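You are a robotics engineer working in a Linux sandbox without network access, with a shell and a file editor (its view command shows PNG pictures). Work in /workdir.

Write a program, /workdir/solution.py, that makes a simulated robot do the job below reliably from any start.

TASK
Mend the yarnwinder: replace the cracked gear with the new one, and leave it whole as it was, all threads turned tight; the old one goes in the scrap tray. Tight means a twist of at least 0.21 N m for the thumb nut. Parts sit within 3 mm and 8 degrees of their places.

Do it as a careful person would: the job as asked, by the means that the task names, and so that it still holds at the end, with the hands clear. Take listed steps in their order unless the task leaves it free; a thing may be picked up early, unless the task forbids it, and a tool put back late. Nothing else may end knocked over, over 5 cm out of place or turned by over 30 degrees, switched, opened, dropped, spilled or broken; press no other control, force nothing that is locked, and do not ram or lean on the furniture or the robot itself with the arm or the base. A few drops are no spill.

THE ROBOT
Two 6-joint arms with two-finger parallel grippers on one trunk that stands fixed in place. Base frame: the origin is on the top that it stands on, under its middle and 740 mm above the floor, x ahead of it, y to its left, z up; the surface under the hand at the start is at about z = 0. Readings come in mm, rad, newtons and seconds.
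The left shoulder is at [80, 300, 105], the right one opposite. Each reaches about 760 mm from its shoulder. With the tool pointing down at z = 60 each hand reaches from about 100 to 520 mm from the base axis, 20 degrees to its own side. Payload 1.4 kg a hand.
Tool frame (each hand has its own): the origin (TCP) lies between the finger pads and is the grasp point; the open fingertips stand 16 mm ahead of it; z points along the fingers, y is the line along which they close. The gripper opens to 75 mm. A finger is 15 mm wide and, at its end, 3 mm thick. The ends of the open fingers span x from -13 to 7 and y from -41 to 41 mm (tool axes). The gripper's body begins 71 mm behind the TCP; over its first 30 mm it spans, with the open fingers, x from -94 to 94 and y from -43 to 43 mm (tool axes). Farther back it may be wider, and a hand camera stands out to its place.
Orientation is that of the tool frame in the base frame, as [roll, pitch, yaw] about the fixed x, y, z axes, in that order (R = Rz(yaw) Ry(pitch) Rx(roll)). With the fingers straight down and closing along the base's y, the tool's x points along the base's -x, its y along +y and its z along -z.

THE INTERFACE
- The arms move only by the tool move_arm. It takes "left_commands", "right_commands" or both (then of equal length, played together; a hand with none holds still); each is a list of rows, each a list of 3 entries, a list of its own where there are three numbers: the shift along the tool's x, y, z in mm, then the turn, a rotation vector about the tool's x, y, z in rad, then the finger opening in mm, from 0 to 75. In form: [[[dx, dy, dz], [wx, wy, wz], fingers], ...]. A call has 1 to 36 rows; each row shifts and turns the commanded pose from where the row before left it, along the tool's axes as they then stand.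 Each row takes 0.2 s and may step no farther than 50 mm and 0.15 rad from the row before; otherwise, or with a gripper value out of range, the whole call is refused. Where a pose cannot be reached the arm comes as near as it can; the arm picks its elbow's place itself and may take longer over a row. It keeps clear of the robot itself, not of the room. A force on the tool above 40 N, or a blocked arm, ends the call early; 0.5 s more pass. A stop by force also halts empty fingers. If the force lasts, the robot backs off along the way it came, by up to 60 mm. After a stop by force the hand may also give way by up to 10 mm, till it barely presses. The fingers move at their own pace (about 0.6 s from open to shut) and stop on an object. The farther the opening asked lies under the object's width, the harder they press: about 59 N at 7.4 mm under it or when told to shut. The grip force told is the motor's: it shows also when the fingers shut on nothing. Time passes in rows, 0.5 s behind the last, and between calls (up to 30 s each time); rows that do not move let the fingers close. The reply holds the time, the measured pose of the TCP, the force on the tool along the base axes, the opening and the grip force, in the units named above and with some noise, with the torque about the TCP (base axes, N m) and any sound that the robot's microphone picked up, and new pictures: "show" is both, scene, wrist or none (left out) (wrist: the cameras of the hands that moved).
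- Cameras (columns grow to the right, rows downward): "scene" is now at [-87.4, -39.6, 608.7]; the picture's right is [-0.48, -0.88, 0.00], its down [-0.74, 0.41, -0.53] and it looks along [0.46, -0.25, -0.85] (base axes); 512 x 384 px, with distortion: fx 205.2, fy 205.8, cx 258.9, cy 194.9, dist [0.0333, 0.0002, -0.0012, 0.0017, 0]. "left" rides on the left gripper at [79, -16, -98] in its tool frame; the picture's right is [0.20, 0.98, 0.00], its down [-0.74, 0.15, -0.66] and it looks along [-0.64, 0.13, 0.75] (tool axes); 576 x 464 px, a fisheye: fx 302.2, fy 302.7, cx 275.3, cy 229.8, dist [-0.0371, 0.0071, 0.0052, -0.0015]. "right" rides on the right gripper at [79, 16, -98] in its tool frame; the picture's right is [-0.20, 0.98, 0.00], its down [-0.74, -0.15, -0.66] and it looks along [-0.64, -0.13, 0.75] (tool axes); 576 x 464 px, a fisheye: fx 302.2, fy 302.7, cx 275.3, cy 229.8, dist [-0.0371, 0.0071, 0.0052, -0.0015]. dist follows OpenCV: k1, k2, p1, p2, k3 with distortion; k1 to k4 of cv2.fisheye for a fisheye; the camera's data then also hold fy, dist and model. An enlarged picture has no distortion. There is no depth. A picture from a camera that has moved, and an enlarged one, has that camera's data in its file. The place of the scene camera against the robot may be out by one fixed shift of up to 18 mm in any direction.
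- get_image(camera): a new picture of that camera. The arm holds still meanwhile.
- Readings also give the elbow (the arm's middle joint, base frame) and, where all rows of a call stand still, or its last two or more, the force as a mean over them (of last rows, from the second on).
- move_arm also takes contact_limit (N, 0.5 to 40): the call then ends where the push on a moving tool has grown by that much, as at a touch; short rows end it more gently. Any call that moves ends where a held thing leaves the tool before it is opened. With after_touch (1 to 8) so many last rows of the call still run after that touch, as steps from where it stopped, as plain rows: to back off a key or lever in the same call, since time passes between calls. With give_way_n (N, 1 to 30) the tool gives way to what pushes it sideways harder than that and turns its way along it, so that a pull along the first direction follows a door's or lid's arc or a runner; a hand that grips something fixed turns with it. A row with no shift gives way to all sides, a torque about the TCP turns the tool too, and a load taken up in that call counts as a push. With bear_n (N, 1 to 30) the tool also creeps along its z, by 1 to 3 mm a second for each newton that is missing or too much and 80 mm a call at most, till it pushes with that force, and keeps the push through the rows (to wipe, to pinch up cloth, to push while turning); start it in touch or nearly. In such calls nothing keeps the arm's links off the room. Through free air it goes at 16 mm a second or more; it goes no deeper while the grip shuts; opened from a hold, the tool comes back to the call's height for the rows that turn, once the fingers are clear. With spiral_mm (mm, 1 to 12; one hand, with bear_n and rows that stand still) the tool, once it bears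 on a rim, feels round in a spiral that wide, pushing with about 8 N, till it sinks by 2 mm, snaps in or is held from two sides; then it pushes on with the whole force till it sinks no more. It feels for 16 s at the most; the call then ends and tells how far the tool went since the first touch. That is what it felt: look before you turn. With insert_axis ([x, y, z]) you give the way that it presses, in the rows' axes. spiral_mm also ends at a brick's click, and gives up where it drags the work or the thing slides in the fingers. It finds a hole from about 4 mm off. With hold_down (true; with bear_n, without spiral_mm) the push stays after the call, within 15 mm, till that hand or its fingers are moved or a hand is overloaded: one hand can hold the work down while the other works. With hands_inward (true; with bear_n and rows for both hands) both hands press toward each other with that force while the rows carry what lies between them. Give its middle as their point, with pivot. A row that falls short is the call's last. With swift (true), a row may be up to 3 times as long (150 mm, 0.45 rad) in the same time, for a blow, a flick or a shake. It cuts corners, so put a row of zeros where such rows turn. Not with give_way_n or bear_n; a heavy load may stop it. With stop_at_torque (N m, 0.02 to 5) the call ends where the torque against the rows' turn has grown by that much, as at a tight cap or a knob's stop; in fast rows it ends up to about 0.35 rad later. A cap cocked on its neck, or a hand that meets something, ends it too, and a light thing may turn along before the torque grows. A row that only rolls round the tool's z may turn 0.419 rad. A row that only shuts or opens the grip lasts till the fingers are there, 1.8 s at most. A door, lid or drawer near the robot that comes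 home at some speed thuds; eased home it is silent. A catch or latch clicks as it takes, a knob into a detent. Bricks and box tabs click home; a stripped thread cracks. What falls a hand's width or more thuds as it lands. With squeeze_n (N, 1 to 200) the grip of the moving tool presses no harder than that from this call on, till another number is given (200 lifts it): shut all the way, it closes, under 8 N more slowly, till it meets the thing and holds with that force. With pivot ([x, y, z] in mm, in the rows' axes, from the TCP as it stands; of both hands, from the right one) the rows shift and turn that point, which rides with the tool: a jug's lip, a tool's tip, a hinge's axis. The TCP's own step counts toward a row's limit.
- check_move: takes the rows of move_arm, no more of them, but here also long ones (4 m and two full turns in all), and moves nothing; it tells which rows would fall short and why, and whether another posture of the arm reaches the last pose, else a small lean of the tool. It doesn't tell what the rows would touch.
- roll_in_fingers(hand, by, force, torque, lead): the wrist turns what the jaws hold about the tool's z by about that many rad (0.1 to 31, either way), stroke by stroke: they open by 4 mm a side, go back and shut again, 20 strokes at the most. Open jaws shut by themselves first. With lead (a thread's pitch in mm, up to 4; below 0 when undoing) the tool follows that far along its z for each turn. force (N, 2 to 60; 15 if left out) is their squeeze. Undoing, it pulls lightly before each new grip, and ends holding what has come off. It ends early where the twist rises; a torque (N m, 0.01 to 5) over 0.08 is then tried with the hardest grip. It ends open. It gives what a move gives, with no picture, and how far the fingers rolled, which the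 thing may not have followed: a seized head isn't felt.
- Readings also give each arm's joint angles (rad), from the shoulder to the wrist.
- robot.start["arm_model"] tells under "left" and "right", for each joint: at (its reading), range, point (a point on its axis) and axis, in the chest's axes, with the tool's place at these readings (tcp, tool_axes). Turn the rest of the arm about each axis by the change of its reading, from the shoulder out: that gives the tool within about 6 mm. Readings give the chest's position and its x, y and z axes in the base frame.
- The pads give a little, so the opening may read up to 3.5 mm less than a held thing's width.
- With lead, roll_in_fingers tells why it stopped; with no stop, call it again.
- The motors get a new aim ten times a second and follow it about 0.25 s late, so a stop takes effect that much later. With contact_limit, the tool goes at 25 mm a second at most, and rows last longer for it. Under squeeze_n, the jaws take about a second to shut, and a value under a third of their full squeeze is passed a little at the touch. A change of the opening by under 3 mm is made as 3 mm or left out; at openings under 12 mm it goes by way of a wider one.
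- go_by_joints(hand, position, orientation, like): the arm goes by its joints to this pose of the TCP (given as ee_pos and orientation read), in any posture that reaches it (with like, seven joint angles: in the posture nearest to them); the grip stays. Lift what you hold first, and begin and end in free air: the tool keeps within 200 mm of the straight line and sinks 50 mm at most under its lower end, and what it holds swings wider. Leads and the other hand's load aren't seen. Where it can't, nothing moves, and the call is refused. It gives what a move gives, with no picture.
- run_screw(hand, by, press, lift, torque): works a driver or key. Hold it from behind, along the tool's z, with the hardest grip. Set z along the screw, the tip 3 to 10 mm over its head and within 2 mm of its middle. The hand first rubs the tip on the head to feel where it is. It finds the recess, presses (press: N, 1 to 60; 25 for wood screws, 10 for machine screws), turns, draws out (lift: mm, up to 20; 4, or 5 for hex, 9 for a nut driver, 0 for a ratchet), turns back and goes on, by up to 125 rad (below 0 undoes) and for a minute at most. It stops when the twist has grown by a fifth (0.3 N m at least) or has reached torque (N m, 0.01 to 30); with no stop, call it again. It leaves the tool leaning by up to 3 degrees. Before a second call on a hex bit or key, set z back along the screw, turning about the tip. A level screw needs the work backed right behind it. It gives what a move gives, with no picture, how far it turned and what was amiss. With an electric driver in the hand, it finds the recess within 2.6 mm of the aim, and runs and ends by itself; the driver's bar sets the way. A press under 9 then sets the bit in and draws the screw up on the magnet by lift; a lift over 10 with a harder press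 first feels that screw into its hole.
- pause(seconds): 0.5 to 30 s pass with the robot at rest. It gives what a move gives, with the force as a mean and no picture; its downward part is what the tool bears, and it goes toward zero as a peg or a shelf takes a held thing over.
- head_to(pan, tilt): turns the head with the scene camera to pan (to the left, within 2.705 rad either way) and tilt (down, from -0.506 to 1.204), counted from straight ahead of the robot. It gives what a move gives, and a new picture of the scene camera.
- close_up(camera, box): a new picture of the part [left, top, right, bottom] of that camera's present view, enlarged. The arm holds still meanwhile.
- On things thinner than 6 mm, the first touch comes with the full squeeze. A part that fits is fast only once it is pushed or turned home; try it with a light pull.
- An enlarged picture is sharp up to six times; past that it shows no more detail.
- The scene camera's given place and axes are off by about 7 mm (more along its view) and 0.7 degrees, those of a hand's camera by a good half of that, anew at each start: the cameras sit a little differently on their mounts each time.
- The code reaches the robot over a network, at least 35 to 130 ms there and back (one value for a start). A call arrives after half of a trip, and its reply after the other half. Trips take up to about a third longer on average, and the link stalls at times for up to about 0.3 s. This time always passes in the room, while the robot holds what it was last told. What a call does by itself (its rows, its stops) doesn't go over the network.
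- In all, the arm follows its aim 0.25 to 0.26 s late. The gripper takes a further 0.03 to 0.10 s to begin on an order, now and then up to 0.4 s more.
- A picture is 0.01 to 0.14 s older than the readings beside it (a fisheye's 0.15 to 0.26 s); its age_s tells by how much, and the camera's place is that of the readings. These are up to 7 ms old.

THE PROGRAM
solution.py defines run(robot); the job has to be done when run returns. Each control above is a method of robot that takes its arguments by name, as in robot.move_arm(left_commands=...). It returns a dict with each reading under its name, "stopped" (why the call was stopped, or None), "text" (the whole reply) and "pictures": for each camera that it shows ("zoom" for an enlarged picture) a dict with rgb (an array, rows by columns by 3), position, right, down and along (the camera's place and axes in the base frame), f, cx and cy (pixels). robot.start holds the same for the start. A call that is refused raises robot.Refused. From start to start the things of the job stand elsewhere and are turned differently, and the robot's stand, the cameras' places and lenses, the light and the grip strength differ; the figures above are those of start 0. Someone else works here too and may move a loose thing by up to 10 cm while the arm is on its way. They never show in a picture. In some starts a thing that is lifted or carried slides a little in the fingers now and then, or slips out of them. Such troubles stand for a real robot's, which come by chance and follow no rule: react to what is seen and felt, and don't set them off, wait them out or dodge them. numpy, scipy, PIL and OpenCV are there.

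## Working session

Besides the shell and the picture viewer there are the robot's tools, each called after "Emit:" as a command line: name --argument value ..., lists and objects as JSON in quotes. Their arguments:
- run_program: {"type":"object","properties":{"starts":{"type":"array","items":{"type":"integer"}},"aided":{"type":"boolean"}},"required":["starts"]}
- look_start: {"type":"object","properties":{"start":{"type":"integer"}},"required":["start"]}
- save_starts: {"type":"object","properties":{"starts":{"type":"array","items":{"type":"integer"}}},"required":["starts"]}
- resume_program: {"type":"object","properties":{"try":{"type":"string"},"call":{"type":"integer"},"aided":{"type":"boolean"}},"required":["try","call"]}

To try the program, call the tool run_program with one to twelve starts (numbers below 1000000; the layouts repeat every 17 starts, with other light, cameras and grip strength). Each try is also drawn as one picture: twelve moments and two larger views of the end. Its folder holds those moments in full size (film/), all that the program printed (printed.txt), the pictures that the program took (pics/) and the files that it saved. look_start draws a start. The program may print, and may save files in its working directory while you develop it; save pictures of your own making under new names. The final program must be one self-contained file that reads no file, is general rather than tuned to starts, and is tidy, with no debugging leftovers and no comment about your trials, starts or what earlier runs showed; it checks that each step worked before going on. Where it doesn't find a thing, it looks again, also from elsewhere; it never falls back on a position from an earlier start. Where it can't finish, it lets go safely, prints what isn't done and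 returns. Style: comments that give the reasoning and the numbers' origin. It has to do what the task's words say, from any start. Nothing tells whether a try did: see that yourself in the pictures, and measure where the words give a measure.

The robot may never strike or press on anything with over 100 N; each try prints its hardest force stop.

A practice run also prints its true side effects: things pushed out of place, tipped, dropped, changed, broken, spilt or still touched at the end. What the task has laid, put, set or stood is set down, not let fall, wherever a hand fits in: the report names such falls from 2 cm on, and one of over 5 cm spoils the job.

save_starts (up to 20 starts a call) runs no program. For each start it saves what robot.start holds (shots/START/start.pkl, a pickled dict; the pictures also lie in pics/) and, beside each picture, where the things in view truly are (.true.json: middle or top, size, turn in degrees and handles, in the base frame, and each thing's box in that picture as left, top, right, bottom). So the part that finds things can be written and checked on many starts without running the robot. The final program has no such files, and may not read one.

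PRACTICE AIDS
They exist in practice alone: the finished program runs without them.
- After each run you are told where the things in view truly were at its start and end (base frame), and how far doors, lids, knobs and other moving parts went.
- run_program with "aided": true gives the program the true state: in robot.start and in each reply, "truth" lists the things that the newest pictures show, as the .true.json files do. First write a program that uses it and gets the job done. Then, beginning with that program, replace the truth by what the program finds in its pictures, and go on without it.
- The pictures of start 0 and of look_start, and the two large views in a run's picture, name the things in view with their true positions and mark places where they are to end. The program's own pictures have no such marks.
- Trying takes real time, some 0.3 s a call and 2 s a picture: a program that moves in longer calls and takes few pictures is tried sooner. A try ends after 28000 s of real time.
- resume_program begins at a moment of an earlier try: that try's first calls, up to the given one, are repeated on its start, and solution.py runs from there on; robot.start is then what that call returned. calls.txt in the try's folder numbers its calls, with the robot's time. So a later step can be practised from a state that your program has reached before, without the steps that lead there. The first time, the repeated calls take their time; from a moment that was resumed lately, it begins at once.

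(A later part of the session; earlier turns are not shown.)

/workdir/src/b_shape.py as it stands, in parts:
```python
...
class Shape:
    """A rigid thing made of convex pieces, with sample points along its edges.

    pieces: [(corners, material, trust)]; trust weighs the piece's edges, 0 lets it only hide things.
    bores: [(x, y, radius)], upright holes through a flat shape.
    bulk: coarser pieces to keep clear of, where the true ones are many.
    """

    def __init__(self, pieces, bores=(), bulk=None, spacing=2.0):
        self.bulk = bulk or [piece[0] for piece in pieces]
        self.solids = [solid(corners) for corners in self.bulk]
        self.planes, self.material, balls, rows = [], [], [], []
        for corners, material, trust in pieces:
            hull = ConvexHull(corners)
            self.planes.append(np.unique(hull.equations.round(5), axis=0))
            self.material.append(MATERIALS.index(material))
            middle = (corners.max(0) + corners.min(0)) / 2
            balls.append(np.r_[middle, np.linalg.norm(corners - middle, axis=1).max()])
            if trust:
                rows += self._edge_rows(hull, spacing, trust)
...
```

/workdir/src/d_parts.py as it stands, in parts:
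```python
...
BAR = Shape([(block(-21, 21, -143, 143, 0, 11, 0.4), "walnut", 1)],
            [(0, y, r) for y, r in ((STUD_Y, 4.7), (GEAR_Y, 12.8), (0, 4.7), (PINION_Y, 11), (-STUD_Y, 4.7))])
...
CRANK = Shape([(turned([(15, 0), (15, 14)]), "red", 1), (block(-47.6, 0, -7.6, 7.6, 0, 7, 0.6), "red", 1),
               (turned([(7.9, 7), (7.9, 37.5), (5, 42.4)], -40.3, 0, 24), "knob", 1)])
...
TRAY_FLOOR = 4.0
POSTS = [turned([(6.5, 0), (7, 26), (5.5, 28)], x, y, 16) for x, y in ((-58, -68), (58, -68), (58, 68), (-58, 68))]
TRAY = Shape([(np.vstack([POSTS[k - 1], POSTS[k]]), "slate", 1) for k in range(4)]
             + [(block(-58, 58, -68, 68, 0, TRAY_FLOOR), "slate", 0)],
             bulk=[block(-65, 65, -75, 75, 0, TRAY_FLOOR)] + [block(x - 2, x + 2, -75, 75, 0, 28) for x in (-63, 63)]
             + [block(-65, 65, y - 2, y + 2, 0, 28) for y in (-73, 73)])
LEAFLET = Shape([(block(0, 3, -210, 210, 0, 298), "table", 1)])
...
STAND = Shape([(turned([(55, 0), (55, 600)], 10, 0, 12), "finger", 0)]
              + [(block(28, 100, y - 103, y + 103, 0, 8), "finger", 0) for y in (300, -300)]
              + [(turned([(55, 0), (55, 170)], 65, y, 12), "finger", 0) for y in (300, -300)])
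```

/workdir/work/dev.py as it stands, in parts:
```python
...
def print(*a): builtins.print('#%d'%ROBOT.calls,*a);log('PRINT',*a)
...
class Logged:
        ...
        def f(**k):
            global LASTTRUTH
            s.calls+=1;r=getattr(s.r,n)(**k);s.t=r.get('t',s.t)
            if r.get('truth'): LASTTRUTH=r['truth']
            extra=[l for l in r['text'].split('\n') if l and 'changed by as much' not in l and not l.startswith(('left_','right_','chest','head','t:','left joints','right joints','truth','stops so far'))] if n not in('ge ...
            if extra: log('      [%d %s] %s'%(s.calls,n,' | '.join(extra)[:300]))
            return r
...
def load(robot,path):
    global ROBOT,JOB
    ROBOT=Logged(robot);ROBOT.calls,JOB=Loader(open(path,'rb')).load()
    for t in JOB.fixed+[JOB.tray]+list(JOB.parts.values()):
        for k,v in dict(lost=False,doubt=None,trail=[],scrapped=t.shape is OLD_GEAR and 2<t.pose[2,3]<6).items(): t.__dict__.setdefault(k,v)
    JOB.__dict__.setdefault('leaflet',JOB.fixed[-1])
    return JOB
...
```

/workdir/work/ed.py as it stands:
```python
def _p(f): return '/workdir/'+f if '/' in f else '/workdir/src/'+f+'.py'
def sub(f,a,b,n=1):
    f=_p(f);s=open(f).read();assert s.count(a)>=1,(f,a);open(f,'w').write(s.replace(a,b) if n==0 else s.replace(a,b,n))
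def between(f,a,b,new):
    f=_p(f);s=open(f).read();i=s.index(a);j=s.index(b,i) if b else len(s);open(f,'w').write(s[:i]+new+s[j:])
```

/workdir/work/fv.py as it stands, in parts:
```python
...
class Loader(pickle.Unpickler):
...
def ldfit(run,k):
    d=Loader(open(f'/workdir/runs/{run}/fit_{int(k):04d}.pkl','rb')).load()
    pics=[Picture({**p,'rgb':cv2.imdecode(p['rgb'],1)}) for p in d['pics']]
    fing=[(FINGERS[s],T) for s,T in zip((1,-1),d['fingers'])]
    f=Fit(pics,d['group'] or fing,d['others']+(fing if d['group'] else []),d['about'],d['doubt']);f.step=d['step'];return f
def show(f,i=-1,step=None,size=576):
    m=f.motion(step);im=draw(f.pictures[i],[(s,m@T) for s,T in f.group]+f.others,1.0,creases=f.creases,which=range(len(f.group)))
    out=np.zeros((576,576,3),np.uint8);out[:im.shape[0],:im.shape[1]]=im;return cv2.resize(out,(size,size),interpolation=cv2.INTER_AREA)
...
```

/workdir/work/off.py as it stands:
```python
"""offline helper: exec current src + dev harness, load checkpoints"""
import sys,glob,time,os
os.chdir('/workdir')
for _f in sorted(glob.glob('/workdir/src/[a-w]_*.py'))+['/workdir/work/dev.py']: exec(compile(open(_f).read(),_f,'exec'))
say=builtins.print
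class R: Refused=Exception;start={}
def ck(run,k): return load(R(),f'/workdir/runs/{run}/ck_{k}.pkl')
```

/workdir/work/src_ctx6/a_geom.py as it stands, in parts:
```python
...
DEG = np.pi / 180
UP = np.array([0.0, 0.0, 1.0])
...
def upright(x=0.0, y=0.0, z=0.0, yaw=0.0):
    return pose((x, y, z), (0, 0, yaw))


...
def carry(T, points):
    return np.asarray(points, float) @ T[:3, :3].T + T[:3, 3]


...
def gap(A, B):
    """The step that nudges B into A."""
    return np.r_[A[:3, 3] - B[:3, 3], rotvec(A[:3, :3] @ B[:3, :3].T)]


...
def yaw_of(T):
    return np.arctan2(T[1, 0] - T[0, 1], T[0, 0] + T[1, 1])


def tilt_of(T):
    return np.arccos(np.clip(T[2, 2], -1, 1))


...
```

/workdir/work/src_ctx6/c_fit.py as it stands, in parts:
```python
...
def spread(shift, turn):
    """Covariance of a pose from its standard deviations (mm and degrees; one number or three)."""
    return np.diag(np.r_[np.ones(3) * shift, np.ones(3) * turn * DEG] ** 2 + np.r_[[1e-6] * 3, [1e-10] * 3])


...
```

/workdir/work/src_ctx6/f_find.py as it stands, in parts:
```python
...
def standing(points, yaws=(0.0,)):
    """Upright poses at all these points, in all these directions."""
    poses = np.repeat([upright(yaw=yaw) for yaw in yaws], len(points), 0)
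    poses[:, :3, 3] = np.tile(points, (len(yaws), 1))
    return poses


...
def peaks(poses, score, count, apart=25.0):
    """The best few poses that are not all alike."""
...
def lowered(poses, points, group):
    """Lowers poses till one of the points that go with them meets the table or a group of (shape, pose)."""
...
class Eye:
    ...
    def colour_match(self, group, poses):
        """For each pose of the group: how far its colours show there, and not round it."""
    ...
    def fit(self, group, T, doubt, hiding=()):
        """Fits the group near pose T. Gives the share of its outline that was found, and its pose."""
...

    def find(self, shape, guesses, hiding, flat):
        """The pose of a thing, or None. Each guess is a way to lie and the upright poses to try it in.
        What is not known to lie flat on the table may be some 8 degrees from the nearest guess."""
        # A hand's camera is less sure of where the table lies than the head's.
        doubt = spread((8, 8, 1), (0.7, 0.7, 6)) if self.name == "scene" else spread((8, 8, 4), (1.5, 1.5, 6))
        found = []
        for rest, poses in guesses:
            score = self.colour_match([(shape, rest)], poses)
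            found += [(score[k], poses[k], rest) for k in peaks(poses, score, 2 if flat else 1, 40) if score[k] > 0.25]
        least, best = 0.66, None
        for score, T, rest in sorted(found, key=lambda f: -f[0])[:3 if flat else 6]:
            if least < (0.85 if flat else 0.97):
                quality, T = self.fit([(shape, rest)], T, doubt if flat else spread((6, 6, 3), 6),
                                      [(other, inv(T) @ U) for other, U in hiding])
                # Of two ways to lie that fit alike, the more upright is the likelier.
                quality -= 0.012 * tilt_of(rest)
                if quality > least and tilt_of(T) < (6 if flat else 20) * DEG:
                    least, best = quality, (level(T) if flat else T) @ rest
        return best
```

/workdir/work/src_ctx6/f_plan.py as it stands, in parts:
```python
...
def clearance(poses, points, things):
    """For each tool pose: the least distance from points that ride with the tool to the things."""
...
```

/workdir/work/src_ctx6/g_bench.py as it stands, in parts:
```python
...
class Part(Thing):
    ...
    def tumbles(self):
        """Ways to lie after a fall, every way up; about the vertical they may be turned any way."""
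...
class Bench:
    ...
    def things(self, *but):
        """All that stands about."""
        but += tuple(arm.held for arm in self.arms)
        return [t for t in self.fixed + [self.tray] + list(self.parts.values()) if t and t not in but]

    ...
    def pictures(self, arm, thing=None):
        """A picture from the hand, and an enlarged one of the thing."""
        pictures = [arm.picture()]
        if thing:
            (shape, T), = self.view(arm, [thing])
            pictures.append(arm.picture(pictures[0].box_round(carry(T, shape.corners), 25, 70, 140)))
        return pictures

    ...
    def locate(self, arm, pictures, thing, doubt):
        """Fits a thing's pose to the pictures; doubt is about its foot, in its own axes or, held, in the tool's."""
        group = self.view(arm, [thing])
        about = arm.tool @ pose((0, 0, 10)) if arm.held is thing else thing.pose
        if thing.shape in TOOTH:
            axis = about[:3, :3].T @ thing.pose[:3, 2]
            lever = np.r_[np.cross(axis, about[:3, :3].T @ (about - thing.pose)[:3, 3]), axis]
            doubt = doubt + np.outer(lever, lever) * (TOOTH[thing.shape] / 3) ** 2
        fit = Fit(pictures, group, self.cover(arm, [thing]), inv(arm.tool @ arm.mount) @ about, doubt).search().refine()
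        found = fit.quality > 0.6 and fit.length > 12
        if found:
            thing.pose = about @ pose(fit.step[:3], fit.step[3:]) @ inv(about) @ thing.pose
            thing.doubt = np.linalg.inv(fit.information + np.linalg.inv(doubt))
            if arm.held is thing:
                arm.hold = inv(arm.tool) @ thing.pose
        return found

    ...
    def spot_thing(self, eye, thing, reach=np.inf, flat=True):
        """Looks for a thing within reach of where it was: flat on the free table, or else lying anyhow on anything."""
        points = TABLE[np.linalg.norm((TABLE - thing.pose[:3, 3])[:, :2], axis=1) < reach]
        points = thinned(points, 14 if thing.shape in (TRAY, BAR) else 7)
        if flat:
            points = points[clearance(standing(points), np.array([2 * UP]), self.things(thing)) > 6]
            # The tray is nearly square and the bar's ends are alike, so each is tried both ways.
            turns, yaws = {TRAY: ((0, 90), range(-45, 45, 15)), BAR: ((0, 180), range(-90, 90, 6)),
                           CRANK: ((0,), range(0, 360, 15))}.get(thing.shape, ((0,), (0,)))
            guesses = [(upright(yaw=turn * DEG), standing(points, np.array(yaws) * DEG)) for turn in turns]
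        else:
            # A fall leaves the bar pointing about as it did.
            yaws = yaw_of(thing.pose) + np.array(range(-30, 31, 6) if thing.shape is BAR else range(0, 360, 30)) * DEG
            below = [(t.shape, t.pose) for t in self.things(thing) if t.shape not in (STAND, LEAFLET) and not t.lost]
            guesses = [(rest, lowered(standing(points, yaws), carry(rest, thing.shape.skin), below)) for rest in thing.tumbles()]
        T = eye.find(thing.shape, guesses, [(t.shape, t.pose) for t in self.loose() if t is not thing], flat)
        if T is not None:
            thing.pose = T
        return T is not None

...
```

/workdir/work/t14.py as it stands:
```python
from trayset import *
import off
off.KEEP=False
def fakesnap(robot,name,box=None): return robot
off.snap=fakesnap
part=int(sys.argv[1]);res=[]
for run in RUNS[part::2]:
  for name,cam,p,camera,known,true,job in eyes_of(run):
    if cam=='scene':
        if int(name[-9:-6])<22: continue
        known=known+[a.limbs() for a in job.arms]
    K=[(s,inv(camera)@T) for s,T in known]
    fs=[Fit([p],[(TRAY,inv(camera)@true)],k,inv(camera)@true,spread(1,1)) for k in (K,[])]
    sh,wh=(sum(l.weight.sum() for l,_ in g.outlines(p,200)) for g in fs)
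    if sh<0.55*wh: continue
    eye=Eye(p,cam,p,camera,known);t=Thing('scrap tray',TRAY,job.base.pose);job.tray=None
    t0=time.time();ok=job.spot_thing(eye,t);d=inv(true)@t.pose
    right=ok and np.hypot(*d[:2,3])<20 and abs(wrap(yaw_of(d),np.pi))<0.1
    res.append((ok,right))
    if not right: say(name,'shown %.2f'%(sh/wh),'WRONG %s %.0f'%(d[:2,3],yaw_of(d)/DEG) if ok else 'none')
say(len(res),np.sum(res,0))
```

View /workdir/work/a.png

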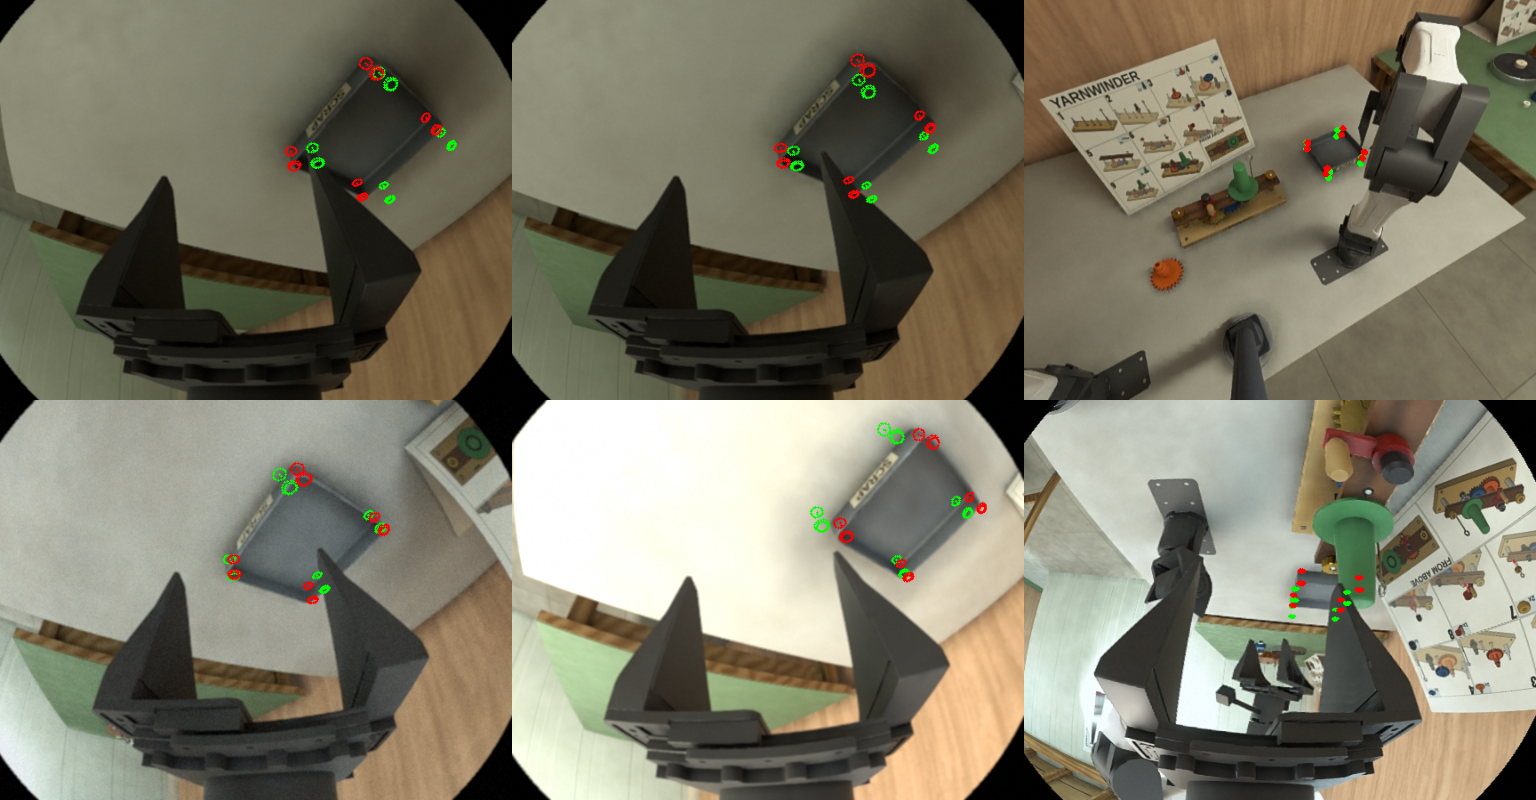

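```bash
cd /workdir && python3 - <<'EOF'
import sys;sys.path.insert(0,'/workdir/work')
from ed import *
sub('b_shape','''    bulk: coarser pieces to keep clear of, where the true ones are many.
    """

    def __init__(self, pieces, bores=(), bulk=None, spacing=2.0):
''','''    bulk: coarser pieces to keep clear of, where the true ones are many.
    plain: the share of its outline that has to show in a picture for the thing to count as seen.
    """

    def __init__(self, pieces, bores=(), bulk=None, spacing=2.0, plain=0.6):
        self.plain = plain
''')
sub('d_parts','''POSTS = [''','''# The tray is as grey as its own shadow, so its far edges often do not show.
POSTS = [''')
sub('d_parts','''for y in (-73, 73)])''','''for y in (-73, 73)], plain=0.48)''')
sub('g_bench','found = fit.quality > 0.6 and fit.length > 12','found = fit.quality > thing.shape.plain and fit.length > 12')
between('f_find','    def find(self, shape, guesses','            if least <','''    def find(self, shape, guesses, hiding, flat):
        """The pose of a thing, or None. Each guess gives ways to lie that look alike, and upright poses to try them in.
        What is not known to lie flat on the table may be some 8 degrees from the nearest guess."""
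        # A hand's camera is less sure of where the table lies than the head's.
        doubt = spread((8, 8, 1), (0.7, 0.7, 6)) if self.name == "scene" else spread((8, 8, 4), (1.5, 1.5, 6))
        found = []
        for rests, poses in guesses:
            score = self.colour_match([(shape, rests[0])], poses)
            found += [(score[k], poses[k], rest) for k in peaks(poses, score, 3 if flat else 1, 40) if score[k] > 0.25
                      for rest in rests]
        least, best = shape.plain + 0.05, None
        for score, T, rest in sorted(found, key=lambda f: -f[0])[:6]:
''')
sub('f_find','if least < (0.85 if flat else 0.97):','if least < (0.88 if flat else 0.97):')
sub('f_find','if quality > least and tilt_of(T) < (6 if flat else 20) * DEG:','if quality > least and (tilt_of(T) < 6 * DEG and abs(T[2, 3]) < 12 if flat else tilt_of(T) < 20 * DEG):')
between('g_bench','        if flat:\n            points = points[clearance','        T = eye.find(','''        # Neither a fall nor a shove turns the long bar far.
        yaws = yaw_of(thing.pose) + np.array(range(-30, 31, 6) if thing.shape is BAR else range(0, 360, 15 if flat else 30)) * DEG
        if flat:
            points = points[clearance(standing(points), np.array([2 * UP]), self.things(thing)) > 6]
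            # The tray is nearly square, so it is tried both ways.
            rests = [np.eye(4), upright(yaw=90 * DEG)] if thing.shape is TRAY else [np.eye(4)]
            guesses = [(rests, standing(points, yaws[:{TRAY: 6, BAR: None, CRANK: None}.get(thing.shape, 1)]))]
        else:
            below = [(t.shape, t.pose) for t in self.things(thing) if t.shape not in (STAND, LEAFLET) and not t.lost]
            guesses = [([rest], lowered(standing(points, yaws), carry(rest, thing.shape.skin), below)) for rest in thing.tumbles()]
''')
EOF
cd work; (OMP_NUM_THREADS=1 python3 t14.py 0 > t14a.txt 2>&1 & OMP_NUM_THREADS=1 python3 t14.py 1 > t14b.txt 2>&1; wait); cat t14a.txt t14b.txt | cut -c1-120
```

```text
023_start19:026_right shown 0.89 WRONG [22.1   2.24] 0
023_start19:042_right shown 0.90 WRONG [20.08  0.42] 1
023_start30:015_left shown 0.59 none
023_start30:081_left shown 0.56 none
25 [23 21]
023_start18:093_left shown 0.57 WRONG [ 14.68 -21.57] 91
023_start27:074_left shown 0.61 none
11 [10  9]
```

```bash
cd /workdir && f(){ grep -B$3 -A$4 "$2" runs/023_start$1/log.txt | sed -E 's/r-c \[[^]]*\]//; s/ +/ /g; s/\[ /[/g' | cut -c1-130 | grep -v "BASE\|checkpoint\|TRAY"; echo; }; f 21 "cap is not where" 5 22 | grep -v "fit.*CAP q0.[0-5]"; f 28 "left nut is not where" 5 75 | grep -v "fit.*NUT"
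```

```text
 fit228 CAP q1.00 len61 [0.3 -0.2 -0.9 -0. 0. -0. ]
 #570 axle cap at [237.1 140.3 -0.9] est-true [0.1 0.8 -1.6] yaw 29.8/30 tilt 0.0/0
 #573 axle cap NOT at [237.1 140.3 -0.9] est-true [0.1 0.8 -1.6] yaw 29.8/30 tilt 0.0/0
PRINT Setback: the axle cap is not where it was.
 TROUBLE #573 t1113 r [233.4 138.8 29.1] yaw 41 lean 10 F [3. 7. 1.] Mz 0.05 w 39.0
 LOST axle cap at [237. 140. -1.]
 travel #576 t1124 r [196.7 -466.8 157.9] yaw -50 lean 10 F [-1. 3. -2.] Mz -0.04 w 51.0
 travel #577 t1128 l [171.2 182.2 159.9] yaw -42 lean 9 F [-1. 1. -2.] Mz -0.02 w 75.0
 fit232 CAP q0.88 len104 [-1.3 2.6 -0.3 -7.4 -1.3 -2.2]
 fit233 CAP q0.94 len118 [-1.4 0.2 0. -2.1 0.1 3. ]
 fit234 CAP q0.88 len110 [-1.4 -0.9 -0.7 -1.8 0. 3. ]
 fit235 CAP q0.89 len112 [-1.4 -0.5 -0.4 -7.7 -0.7 3.3]
 fit236 CAP q0.95 len105 [-1.3 -1.2 0.4 -7. -1.9 1.1]
 fit237 CAP q0.72 len83 [1.9 1.6 0. 17.9 8.8 7.6]
 #584 spot axle cap by left: True [235.6 141.7 5.4] est-true [-3.6 3.7 4.2] yaw -118.6/30 tilt 21.1/0
 travel #585 t1134 l [157.8 141.6 153.1] yaw -8 lean 10 F [-1. 2. -2.] Mz -0.04 w 75.0
 fit239 CAP q0.94 len116 [0.6 -0. -2.3 -8.7 7.5 1.3]
 #587 axle cap at [236.1 140.8 3.2] est-true [-2.7 1.5 2.4] yaw -116.1/30 tilt 13.4/0
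 travel #588 t1138 l [208.1 212.1 152.5] yaw -76 lean 10 F [-0. -1. -2.] Mz 0.06 w 75.0
 fit241 CAP q1.00 len126 [0.3 -0.4 -1.7 -9.9 -5.2 0. ]
 #590 axle cap at [236. 140.7 1.5] est-true [-1.3 1.4 0.8] yaw -116.2/30 tilt 2.5/0
 FOUND axle cap [236. 140.7 0. ] est-true [-1. 1.2 -0.7] yaw -116.2/30 tilt 0.0/0

 travel #608 t1085 r [201.4 -467.4 155.2] yaw -50 lean 10 F [-1. 3. -3.] Mz -0.08 w 40.2
 travel #609 t1089 l [244.1 225.7 63.2] yaw 11 lean 10 F [-0. 1. 2.] Mz 0.01 w 74.6
 #610 left nut NOT at [247.7 226.2 0. ] est-true [-47.1 20.3 -0.5] yaw -59.2/10 tilt 0.0/0
PRINT Setback: the left nut is not where it was.
 TROUBLE #610 t1089 l [244.1 225.7 63.2] yaw 11 lean 10 F [-0. 1. 2.] Mz 0.01 w 74.6
 LOST left nut at [248. 226. 0.]
 travel #613 t1097 l [174.9 246.1 159.6] yaw -21 lean 10 F [1. -0. 1.] Mz 0.05 w 74.6
 #620 spot left nut by left: True [298.7 206.5 17.6] est-true [3.9 0.8 2.1] yaw 83.2/10 tilt 179.3/0
 travel #621 t1102 l [222.6 180.4 147. ] yaw 12 lean 9 F [-2. 2. -2.] Mz -0.08 w 74.6
 #623 left nut at [297.2 206.7 17. ] est-true [2.4 1. 1.5] yaw 103.4/10 tilt 179.4/0
 travel #624 t1106 l [249.3 264.1 147.2] yaw -55 lean 10 F [-0. -1. -0.] Mz 0.06 w 74.6
 #626 left nut at [296.2 205.8 18.9] est-true [1.4 0.2 3.4] yaw 123.3/10 tilt 179.1/0
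 FOUND left nut [296.2 205.8 18.9] est-true [1.4 0.2 3.4] yaw 123.3/10 tilt 179.1/0
 travel #627 t1110 l [291.4 216.8 54. ] yaw -77 lean 39 F [-1. -1. 2.] Mz 0.05 w 74.6
 #628 left nut at [294.9 206.2 18.9] est-true [0.1 0.5 3.4] yaw 104.7/10 tilt 179.1/0
 #631 left nut at [294.8 206.4 19.8] est-true [0. 0.9 4.3] yaw 147.5/10 tilt 178.0/0
 reach_for #635 t1117 l [291.9 216. 16.5] yaw -77 lean 39 F [-2. 3. 14.] Mz -0.14 w 40.7
 close_on #636 t1120 l [292.1 215.7 16.6] yaw -77 lean 39 F [-2. 4. 14.] Mz -0.07 w 29.4
 #639 left nut at [296.6 210.6 53.7] est-true [-0.3 0.4 5.3] yaw 144.8/10 tilt 175.6/2
 lift #639 t1122 l [294.3 219.9 51.5] yaw -77 lean 38 F [0. 0. -3.] Mz -0.01 w 29.3
 travel #640 t1131 l [198.5 120.6 61.1] yaw 49 lean 41 F [4. 0. -1.] Mz -0.05 w 29.4
 fit245 CAP q0.27 len18 [-18. -7.6 6.3 0.2 -0.1 -0.7]
 fit246 CAP q0.99 len124 [-11.8 -1.5 0.1 -0.3 -0.2 3.1]
 #647 spot axle cap by left: True [105.2 82.5 0. ] est-true [0.8 0.1 -0.7] yaw 3.3/-59 tilt 0.0/0
 #648 left nut at [202. 121.7 47.5] est-true [2.6 3.1 -4.6] yaw -62.0/127 tilt 98.6/80
 touch #650 t1138 l [198.4 118.1 21.3] yaw 50 lean 43 F [-2. 0. 6.] Mz -0.07 w 29.3
 above seat -54.3 est-true [2.1 3.8 -5.3] yaw -60.0/119 tilt 96.3/82
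 #653 left nut NOT at [200.3 120.6 0. ] est-true [8.8 5.5 -7.5] yaw -60.0/50 tilt 0.0/90
PRINT Setback: the left nut did not stay where it was set.
 TROUBLE #653 t1141 l [200.3 114.9 43.1] yaw 50 lean 44 F [1. 0. -3.] Mz 0.01 w 40.3
 LOST left nut at [200. 121. 0.]
 travel #656 t1151 l [142.5 175. 160.5] yaw -52 lean 10 F [2. -1. 3.] Mz 0.02 w 75.0
 #663 spot left nut by left: True [185.4 111.2 17.7] est-true [-1.1 1.7 2.5] yaw 139.4/50 tilt 91.5/90
 travel #664 t1156 l [116.9 134. 156.8] yaw -21 lean 10 F [-0. 3. -3.] Mz -0.06 w 75.0
 #666 left nut at [185.8 110.1 15.5] est-true [-0.9 0.7 0.4] yaw 142.1/50 tilt 90.9/90
 travel #667 t1161 l [182.8 192.3 154.5] yaw -88 lean 10 F [-2. 0. -2.] Mz 0.05 w 75.0
 #669 left nut at [186. 110.1 15.2] est-true [-0.7 0.7 0.2] yaw 142.3/50 tilt 90.4/90
 FOUND left nut [186. 110.1 15.2] est-true [-0.7 0.7 0.2] yaw 142.3/50 tilt 90.4/90
 travel #670 t1164 l [195.3 126.3 63.2] yaw -130 lean 40 F [-3. -0. -1.] Mz 0.05 w 75.0
```

```bash
cd /workdir && f(){ grep -B$3 -A$4 "$2" runs/023_start$1/log.txt | sed -E 's/r-c \[[^]]*\]//; s/ +/ /g; s/\[ /[/g' | cut -c1-130 | grep -v "BASE\|checkpoint\|TRAY"; echo; }; f 28 "#669 left nut at" 0 75 | grep -v "fit.*NUT\|stroke\|travel"; f 28 "#620 spot left nut" 7 6;  f 21 "#573 axle cap NOT" 2 0; ls runs/023_start28/pics | grep -E "^6(0[7-9]|1|2)" | tr '\n' ' '; ls runs/023_start21/fit_02[23]*
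```

```text
 #669 left nut at [186. 110.1 15.2] est-true [-0.7 0.7 0.2] yaw 142.3/50 tilt 90.4/90
 FOUND left nut [186. 110.1 15.2] est-true [-0.7 0.7 0.2] yaw 142.3/50 tilt 90.4/90
 #671 left nut at [186. 109.6 14.3] est-true [-0.7 0.3 -0.7] yaw 139.8/50 tilt 90.0/90
 #674 left nut at [185.9 109.3 15. ] est-true [-0.8 -0. -0.1] yaw 141.3/50 tilt 90.1/90
 reach_for #675 t1168 l [198.3 122.5 22.6] yaw -130 lean 40 F [0. 0. 2.] Mz -0.04 w 40.8
 close_on #676 t1170 l [197.6 122.4 21.5] yaw -130 lean 40 F [-0. 1. 1.] Mz -0.04 w 28.7
 #679 left nut at [188.5 108.8 55.3] est-true [-0.2 0.4 0.3] yaw 148.2/50 tilt 89.7/90
 lift #679 t1173 l [199.8 122.1 62.7] yaw -130 lean 40 F [-0. -1. -3.] Mz 0.01 w 28.7
 fit272 CAP q0.99 len125 [-5.1 -7.6 0.5 -0.1 -0.1 -0.1]
 #686 spot axle cap by left: True [104.9 83.4 0. ] est-true [0.5 1. -0.7] yaw 0.1/-59 tilt 0.0/0
 fit273 CRANK q0.36 len8 [-20.6 17.3 2.1 -0.1 -0.1 -0.2]
 fit274 CRANK q0.25 len17 [9. -19.6 4.8 -0.1 0.1 -1.7]
 #689 left nut at [178.6 174.3 42.9] est-true [0.3 -0.3 -1.8] yaw -59.5/-83 tilt 12.3/12
 touch #691 t1189 l [174.4 181.4 17.7] yaw 24 lean 39 F [2. -1. -3.] Mz 0.05 w 28.6
 above seat -67.3 est-true [0.4 -0. -2.1] yaw -59.4/-83 tilt 10.4/10
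 #694 left nut at [170.3 179.9 -0.5] est-true [0.6 -0.3 -1. ] yaw -59.5/-82 tilt 0.1/0
 #700 left nut at [169.8 180.8 -0.5] est-true [0.1 0.6 -1. ] yaw -59.5/-82 tilt 0.1/0
 #703 left nut at [170.3 181.1 -0.5] est-true [0.6 0.9 -1. ] yaw -59.5/-82 tilt 0.1/0
 reach_for #705 t1205 l [171.4 184.9 20.2] yaw -100 lean 10 F [-0. 1. 2.] Mz 0.08 w 39.7
 close_on #706 t1207 l [171.5 185.3 20. ] yaw -100 lean 10 F [-1. 1. 2.] Mz 0.03 w 28.7
 #709 left nut at [171.7 180.4 39.6] est-true [-1.1 0.2 0.1] yaw -60.1/-83 tilt 0.4/0
 lift #709 t1210 l [172.3 185. 60. ] yaw -100 lean 10 F [-1. -1. -3.] Mz 0.02 w 28.7
 #712 left nut at [200.3 51.1 93.6] est-true [1. -1. -1.9] yaw -31.8/-54 tilt 0.2/1
 #716 left nut at [205.2 51. 92.5] est-true [0.9 -1.1 -2. ] yaw -31.0/-53 tilt 0.2/0
 aim #719 t1219 l [202.9 55.2 108.8] yaw -70 lean 9 F [2. -4. 1.] Mz -0.02 w 28.7
 touch #720 t1221 l [201.2 55.8 104.3] yaw -70 lean 10 F [-2. 4. -2.] Mz 0.0 w 28.7
 above seat 17.0 est-true [-0.4 -2.5 -2.7] yaw -30.8/-53 tilt 0.2/0
 bear #721 t1225 l [203.1 54. 92.8] yaw -71 lean 10 F [1. -1. 6.] Mz -0.06 w 28.7
 above seat 5.5 est-true [0.4 -1.5 -2.2] yaw -31.6/-54 tilt 0.8/0
 bear #722 t1227 l [203.2 54.1 92.6] yaw -71 lean 10 F [1. -1. 7.] Mz -0.08 w 28.7
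 above seat 5.3 est-true [0.5 -1.4 -2.4] yaw -31.4/-54 tilt 0.8/0
 #727 left nut at [204.4 51.1 73.8] est-true [0.2 0. -0.7] yaw -32.0/-54 tilt 0.3/0
 straddle #736 t1250 l [199.5 51.3 95.6] yaw -5 lean 12 F [-0. 0. 2.] Mz -0.03 w 40.6

 fit225 NUT q0.82 len133 [2.5 -1.8 0.4 -11.4 1.5 -11.2]
 fit226 NUT q0.75 len109 [0.5 -4.5 0.1 1.8 0.4 -13.3]
 fit227 NUT q0.83 len134 [-2. 3.8 1.2 -0.8 0.5 2.4]
 fit228 NUT q0.88 len133 [-4. 6.4 2.6 -0.3 0.7 2.2]
 fit229 NUT q0.80 len130 [-0.7 -1.7 -0.3 -25.6 -0.7 -4.2]
 fit230 NUT q0.84 len136 [-0.9 -0.4 -1.2 -38.5 -0.9 -5.1]
 #620 spot left nut by left: True [298.7 206.5 17.6] est-true [3.9 0.8 2.1] yaw 83.2/10 tilt 179.3/0
 travel #621 t1102 l [222.6 180.4 147. ] yaw 12 lean 9 F [-2. 2. -2.] Mz -0.08 w 74.6
 fit232 NUT q0.95 len156 [1.2 1. 0.6 -0. 0.2 0.3]
 #623 left nut at [297.2 206.7 17. ] est-true [2.4 1. 1.5] yaw 103.4/10 tilt 179.4/0
 travel #624 t1106 l [249.3 264.1 147.2] yaw -55 lean 10 F [-0. -1. -0.] Mz 0.06 w 74.6

 fit230 CAP q0.53 len64 [0.5 -0.2 -0.2 -0. 0. 0. ]
 #573 axle cap NOT at [237.1 140.3 -0.9] est-true [0.1 0.8 -1.6] yaw 29.8/30 tilt 0.0/0

608_right.json 608_right.png 609_zoom.json 609_zoom.png 619_right.json 619_right.png 620_zoom.json 620_zoom.png runs/023_start21/fit_0230.pkl
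```

```bash
cd /workdir && f(){ grep -B$3 -A$4 "$2" runs/023_start$1/log.txt | sed -E 's/r-c \[[^]]*\]//; s/ +/ /g; s/\[ /[/g' | cut -c1-130 | grep -v "checkpoint\|TRAY"; echo; }; f 33 "double gear is not where" 9 14 | grep -v BASE; f 33 "crank does not sit" 32 22 | grep -v "BASE"; grep -h "NOT at" runs/023_start*/log.txt | awk '{print $2,$3}' | sort | uniq -c
```

```text
===== 10 put_on double gear
 travel #361 t652 l [116.1 36.8 81.2] yaw -70 lean 11 F [0. 4. -2.] Mz -0.03 w 75.1
 fit164 DOUBLE q0.00 len0 [0. 0. 0. 0. 0. 0.]
 #362 double gear NOT at [115.2 36. 0. ] est-true [56.5 -58. -0.5] yaw 30.5/30 tilt 0.0/0
PRINT Setback: the double gear is not where it was.
 TROUBLE #362 t652 l [116. 37. 81.1] yaw -70 lean 11 F [0. 4. -2.] Mz -0.03 w 75.1
 LOST double gear at [115. 36. 0.]
 travel #365 t660 l [153.2 123.5 142.4] yaw -117 lean 20 F [-1. -1. 1.] Mz 0.06 w 75.1
 fit166 DOUBLE q0.23 len39 [-3.1 -11.9 -0.8 5.5 -5.9 -7.1]
 fit167 DOUBLE q0.89 len231 [-6.4 -11.9 -6.4 -27.4 3.4 -11.6]
 fit168 DOUBLE q0.17 len29 [-0.7 2.3 -0. 2. 6.1 1.9]
 fit169 DOUBLE q0.87 len225 [12. -6. -2.9 -14.3 1.9 -11.9]
 fit170 DOUBLE q0.86 len217 [5.8 12. 1. -0.4 -0.7 -12. ]
 #371 spot double gear by left: True [60.6 95.2 1.3] est-true [1.4 0.9 0.8] yaw 138.5/30 tilt 0.5/0
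 travel #372 t667 l [-1.7 171.3 141.3] yaw -57 lean 19 F [1. -1. 2.] Mz -0.05 w 75.1
 fit172 DOUBLE q0.95 len238 [2.1 1.7 -1.1 0.3 -1. -0.1]

 fit255 CRANK q0.90 len83 [0.1 -0.9 -1.1 0.2 0.4 -0.3]
 #619 crank at [165. 143. -1.1] est-true [0.3 -0.6 -1.8] yaw -0.9/-1 tilt 0.4/0
 fit257 CRANK q0.93 len171 [-0.3 0.3 0.5 -0.1 0.2 0.2]
 #622 crank at [164.7 143.3 -0.6] est-true [0.1 -0.2 -1.2] yaw -0.7/-1 tilt 0.5/0
 reach_for #624 t1137 l [163.7 143.7 17.4] yaw -21 lean 10 F [-1. 1. 2.] Mz 0.09 w 45.9
 close_on #625 t1139 l [163.9 143.1 17.2] yaw -21 lean 10 F [-1. -0. 1.] Mz 0.04 w 28.6
 fit259 CRANK q0.93 len160 [0.3 -0. -0.5 0.5 0.1 0.5]
 #628 crank at [163.9 142.3 39.2] est-true [0.2 0.1 -0.5] yaw -1.4/-2 tilt 0.7/0
 lift #628 t1142 l [163.6 142.6 56.5] yaw -21 lean 10 F [-1. 0. -3.] Mz 0.04 w 28.6
 travel #629 t1146 l [326.5 70.7 119.8] yaw -21 lean 11 F [-4. 3. -3.] Mz -0.03 w 28.6
 fit261 CRANK q0.87 len152 [0.3 -0.1 -0.2 -0.3 0.2 0.5]
 #631 crank at [326.9 70.2 103.7] est-true [0.3 -0.2 -0.2] yaw -1.4/-1 tilt 0.3/1
 fit263 CRANK q0.88 len152 [0. -0. -0.1 -0.1 -0. 0.1]
 #637 crank at [330. 74.9 100.6] est-true [0.5 0. 0.8] yaw -0.1/0 tilt 0.0/1
 aim #638 t1152 l [328.6 75.4 114.6] yaw -19 lean 10 F [1. -1. 3.] Mz -0.07 w 28.6
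 touch #639 t1154 l [327.5 74.1 98. ] yaw -20 lean 11 F [-4. 4. -2.] Mz -0.09 w 28.6
 above seat 10.9 est-true [-0.8 -0.9 0.1] yaw -0.3/0 tilt 0.1/1
 bear #640 t1158 l [328.4 74.7 86.5] yaw -20 lean 11 F [1. -0. 9.] Mz -0.07 w 28.6
 above seat -0.6 est-true [-0.9 -0.2 -0.5] yaw -0.7/-1 tilt 0.3/1
 bear #641 t1160 l [328.5 74.8 86.4] yaw -20 lean 11 F [-0. -0. 7.] Mz -0.04 w 28.6
 above seat -0.7 est-true [-0.9 -0.1 -0.6] yaw -0.5/-1 tilt 0.3/0
 fit265 CRANK q0.90 len154 [0. -0. -0. 0.4 1.2 0.2]
 #644 crank at [329.2 75.1 70.2] est-true [0. 0.4 0.7] yaw -0.5/-1 tilt 0.9/0
 turn_home #644 t1160 l [329.1 75.3 87.3] yaw -20 lean 11 F [-1. 2. 5.] Mz -0.12 w 28.6
 fit267 CRANK q0.91 len169 [0. 0.5 2.2 1. -3.1 -0.4]
 #648 crank at [328.9 75.4 72.2] est-true [-0.7 0.4 1.5] yaw -1.0/0 tilt 3.2/5
PRINT Setback: the crank does not sit on its seat.
 TROUBLE #648 t1165 l [330.4 73.6 122.3] yaw -19 lean 11 F [-1. 2. -2.] Mz -0.07 w 45.6
 LOST crank at [329. 75. 72.]
 travel #651 t1172 l [252.8 126. 192.2] yaw -38 lean 20 F [2. -1. 2.] Mz 0.05 w 74.5
 fit269 CRANK q0.81 len161 [0.1 0.9 2.3 0.5 -3.8 0.4]
 #653 crank at [329. 75.8 72.3] est-true [-0.9 1. 1.3] yaw -0.5/0 tilt 3.8/5
 FOUND crank [329. 75.8 72.3] est-true [-0.9 1. 1.3] yaw -0.5/0 tilt 3.8/5
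 travel #658 t1175 l [322.2 78. 138.2] yaw -41 lean 12 F [-4. 3. -2.] Mz 0.02 w 74.5
 fit274 CRANK q0.77 len69 [0.7 -0.6 -1.4 0.2 0.3 -0.2]
 #659 crank at [329.8 75.2 70.9] est-true [0.1 0.3 0. ] yaw -0.7/0 tilt 3.6/5
 fit276 CRANK q0.89 len169 [0.1 0.2 0.4 0.1 -0.2 0.1]
 #662 crank at [329.9 75.4 71.3] est-true [0. 0.4 0.4] yaw -0.6/0 tilt 3.8/5
 reach_for #664 t1180 l [327.9 76.9 89.2] yaw -41 lean 13 F [-0. -1. 2.] Mz 0.0 w 45.6
 close_on #665 t1182 l [327.8 76.4 88.2] yaw -41 lean 13 F [0. -2. 2.] Mz 0.02 w 29.4
 fit278 CRANK q0.86 len154 [-0.1 0.2 0.2 3.1 0.9 3.9]

      1 axle cap
      9 cracked gear
      1 double gear
      2 left nut
      1 right nut
      1 scrap tray
```

```bash
cd /workdir/work && python3 fv.py 023_start21:230 023_start21:230w && cd .. && for s in 17 19 21 23 26 27 28 29 30 33; do grep -h "Mz" runs/023_start$s/log.txt | grep twist | sed -E 's/.*Mz ([-0-9.]*).*/\1/' | tr '\n' ' '; echo -n " | bar bears: "; sed -n '/put_on bridge bar/,/put_on right nut/p' runs/023_start$s/log.txt | grep "above seat" | awk '{printf "%s ",$3}'; echo; done
```

```text
0.33 0.52 0.58 0.3 0.46 0.55  | bar bears: 14.2 -0.8 -0.8 
0.41 0.51 0.53 0.57 0.41 0.45 0.52 0.56  | bar bears: -0.6 -1.4 
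0.33 0.48 0.53 0.55 0.42 0.45 0.52 0.61  | bar bears: 37.8 9.7 6.1 -2.3 -2.4 
0.31 0.46 0.48 0.52 0.6 0.36 0.38 0.44 0.46 0.5 0.53 0.61  | bar bears: 29.3 14.9 -0.6 -0.8 
0.39 0.48 0.55 0.45 0.46 0.54  | bar bears: 40.1 28.8 28.7 14.1 14.5 13.7 14.6 13.4 14.4 13.3 30.4 5.4 -0.1 -0.8 
0.38 0.48 0.52 0.52 0.57 0.39 0.55  | bar bears: -0.7 -1.2 
0.38 0.46 0.47 0.48 0.41 0.32 0.34 0.2 0.29 0.39 0.47 0.46 0.57 0.4 0.49 0.48 0.57  | bar bears: 13.7 -1.2 -1.0 
0.28 0.46 0.5 0.28 0.36 0.38 0.43 0.49 0.51 0.57 0.35 0.33 0.31 0.38 0.4 0.36 0.41 0.4 0.37 0.43 0.46 0.42 0.46 0.03 0.28 0.18 0.34 0.41 0.58  | bar bears: 0.0 -0.8 
0.32 0.49 0.48 0.54 0.42 0.48 0.52 0.58  | bar bears: 34.6 4.9 -2.2 -2.7 
0.27 0.49 0.5 0.54 0.42 0.45 0.49 0.59  | bar bears: 28.1 14.3 14.8 -1.6 -1.7 
```

View /workdir/work/a.png

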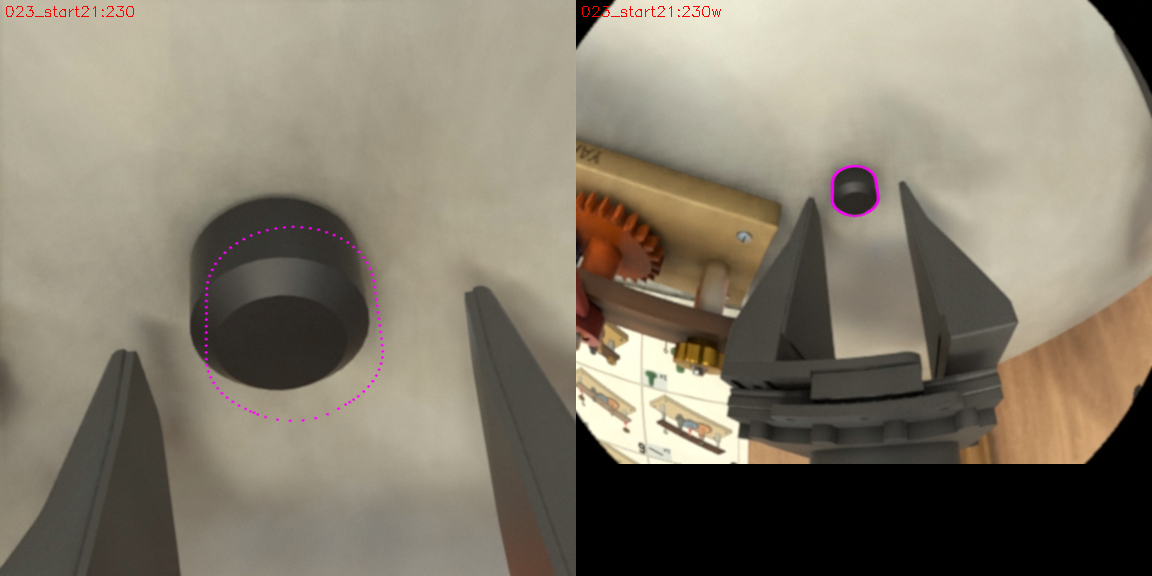

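```bash
cd /workdir && sed -n 569,575p runs/023_start21/calls.txt; python3 - <<'EOF'
import json,glob,numpy as np
# camera travel between a wide picture and the close-up right after it
for run in sorted(glob.glob('/workdir/runs/023_start*')):
    fs=sorted(glob.glob(run+'/pics/*.json'),key=lambda f:int(f.split('/')[-1].split('_')[0]));out=[];prev=None
    for f in fs:
        d=json.load(open(f))
        if 'zoom' in f and prev is not None:
            m=np.linalg.norm(np.array(d['position'])-prev['position'])
            if m>0.7: out.append((f.split('/')[-1][:4],round(m,1)))
        elif 'zoom' not in f: prev=d
    print(run[-7:],len(fs),out[:8])
EOF
```

```text
569 1110.5 s move_arm
570 1110.7 s get_image
571 1112.9 s move_arm
572 1113.0 s get_image
573 1113.2 s close_up
574 1114.8 s move_arm
575 1117.2 s move_arm
start17 332 []
start18 236 []
start19 258 []
start21 288 []
start23 268 []
start24 146 []
start26 278 []
start27 300 []
start28 383 []
start29 243 []
start30 365 []
start33 352 [('320_', np.float64(1.0))]
```

```bash
cd /workdir/work && python3 - <<'EOF'
from fv import *
import glob
np.set_printoptions(precision=2,suppress=True)
f=ldfit('023_start21',230)
for p in f.pictures: print(p.read[:3,3],p.read[:3,2],p.f,p.centre,p.size)
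print(gap(f.pictures[1].read,f.pictures[0].read)*[1,1,1,57,57,57])
big=[]
for n in sorted(glob.glob('/workdir/runs/023_start*/fit_*.pkl')):
    d=Loader(open(n,'rb')).load()
    if len(d['pics'])==2 and d['pics'][0]['model']=='fisheye':
        big.append(np.linalg.norm(np.array(d['pics'][0]['position'])-d['pics'][1]['position']))
print(len(big),np.sort(big)[-10:])
EOF
grep -B8 "#573 axle cap NOT" ../runs/023_start21/log.txt | cut -c1-170
```

```text
[150.1 106.8 120.6] [ 0.68  0.41 -0.61] [302.2 302.7] [275.3 229.8] [576 464]
[150.3 106.9 120.8] [ 0.68  0.41 -0.61] [1151.1 1151.1] [280.6 474.8] [576 576]
[ 0.2   0.1   0.2   0.02 -0.01 -0.03]
202 [0.17 0.22 0.22 0.22 0.28 0.28 0.3  0.4  0.4  0.44]
== checkpoint 14 call 567 t 1105.9
===== 15 put_on axle cap
   travel     #569 t1110 r [232.5 135.4  52.6] yaw 41 lean 9 r-c [-1.2 -1.5 -2.5 -0.4  0.4  0.4] F [ 4. 10.  2.] Mz 0.07 w 75.0
      fit227 BASE+BAR q0.92 len146 [ 1.  -0.7  2.7  0.3 -0.1 -0.2]
      fit228 CAP q1.00 len61 [ 0.3 -0.2 -0.9 -0.   0.  -0. ]
      #570 axle cap at [237.1 140.3  -0.9] est-true [ 0.1  0.8 -1.6] yaw 29.8/30 tilt 0.0/0
      fit229 BASE+BAR q0.91 len192 [ 0.6  1.2  1.9  0.3 -0.  -0.1]
      fit230 CAP q0.53 len64 [ 0.5 -0.2 -0.2 -0.   0.   0. ]
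      #573 axle cap NOT at [237.1 140.3  -0.9] est-true [ 0.1  0.8 -1.6] yaw 29.8/30 tilt 0.0/0
```

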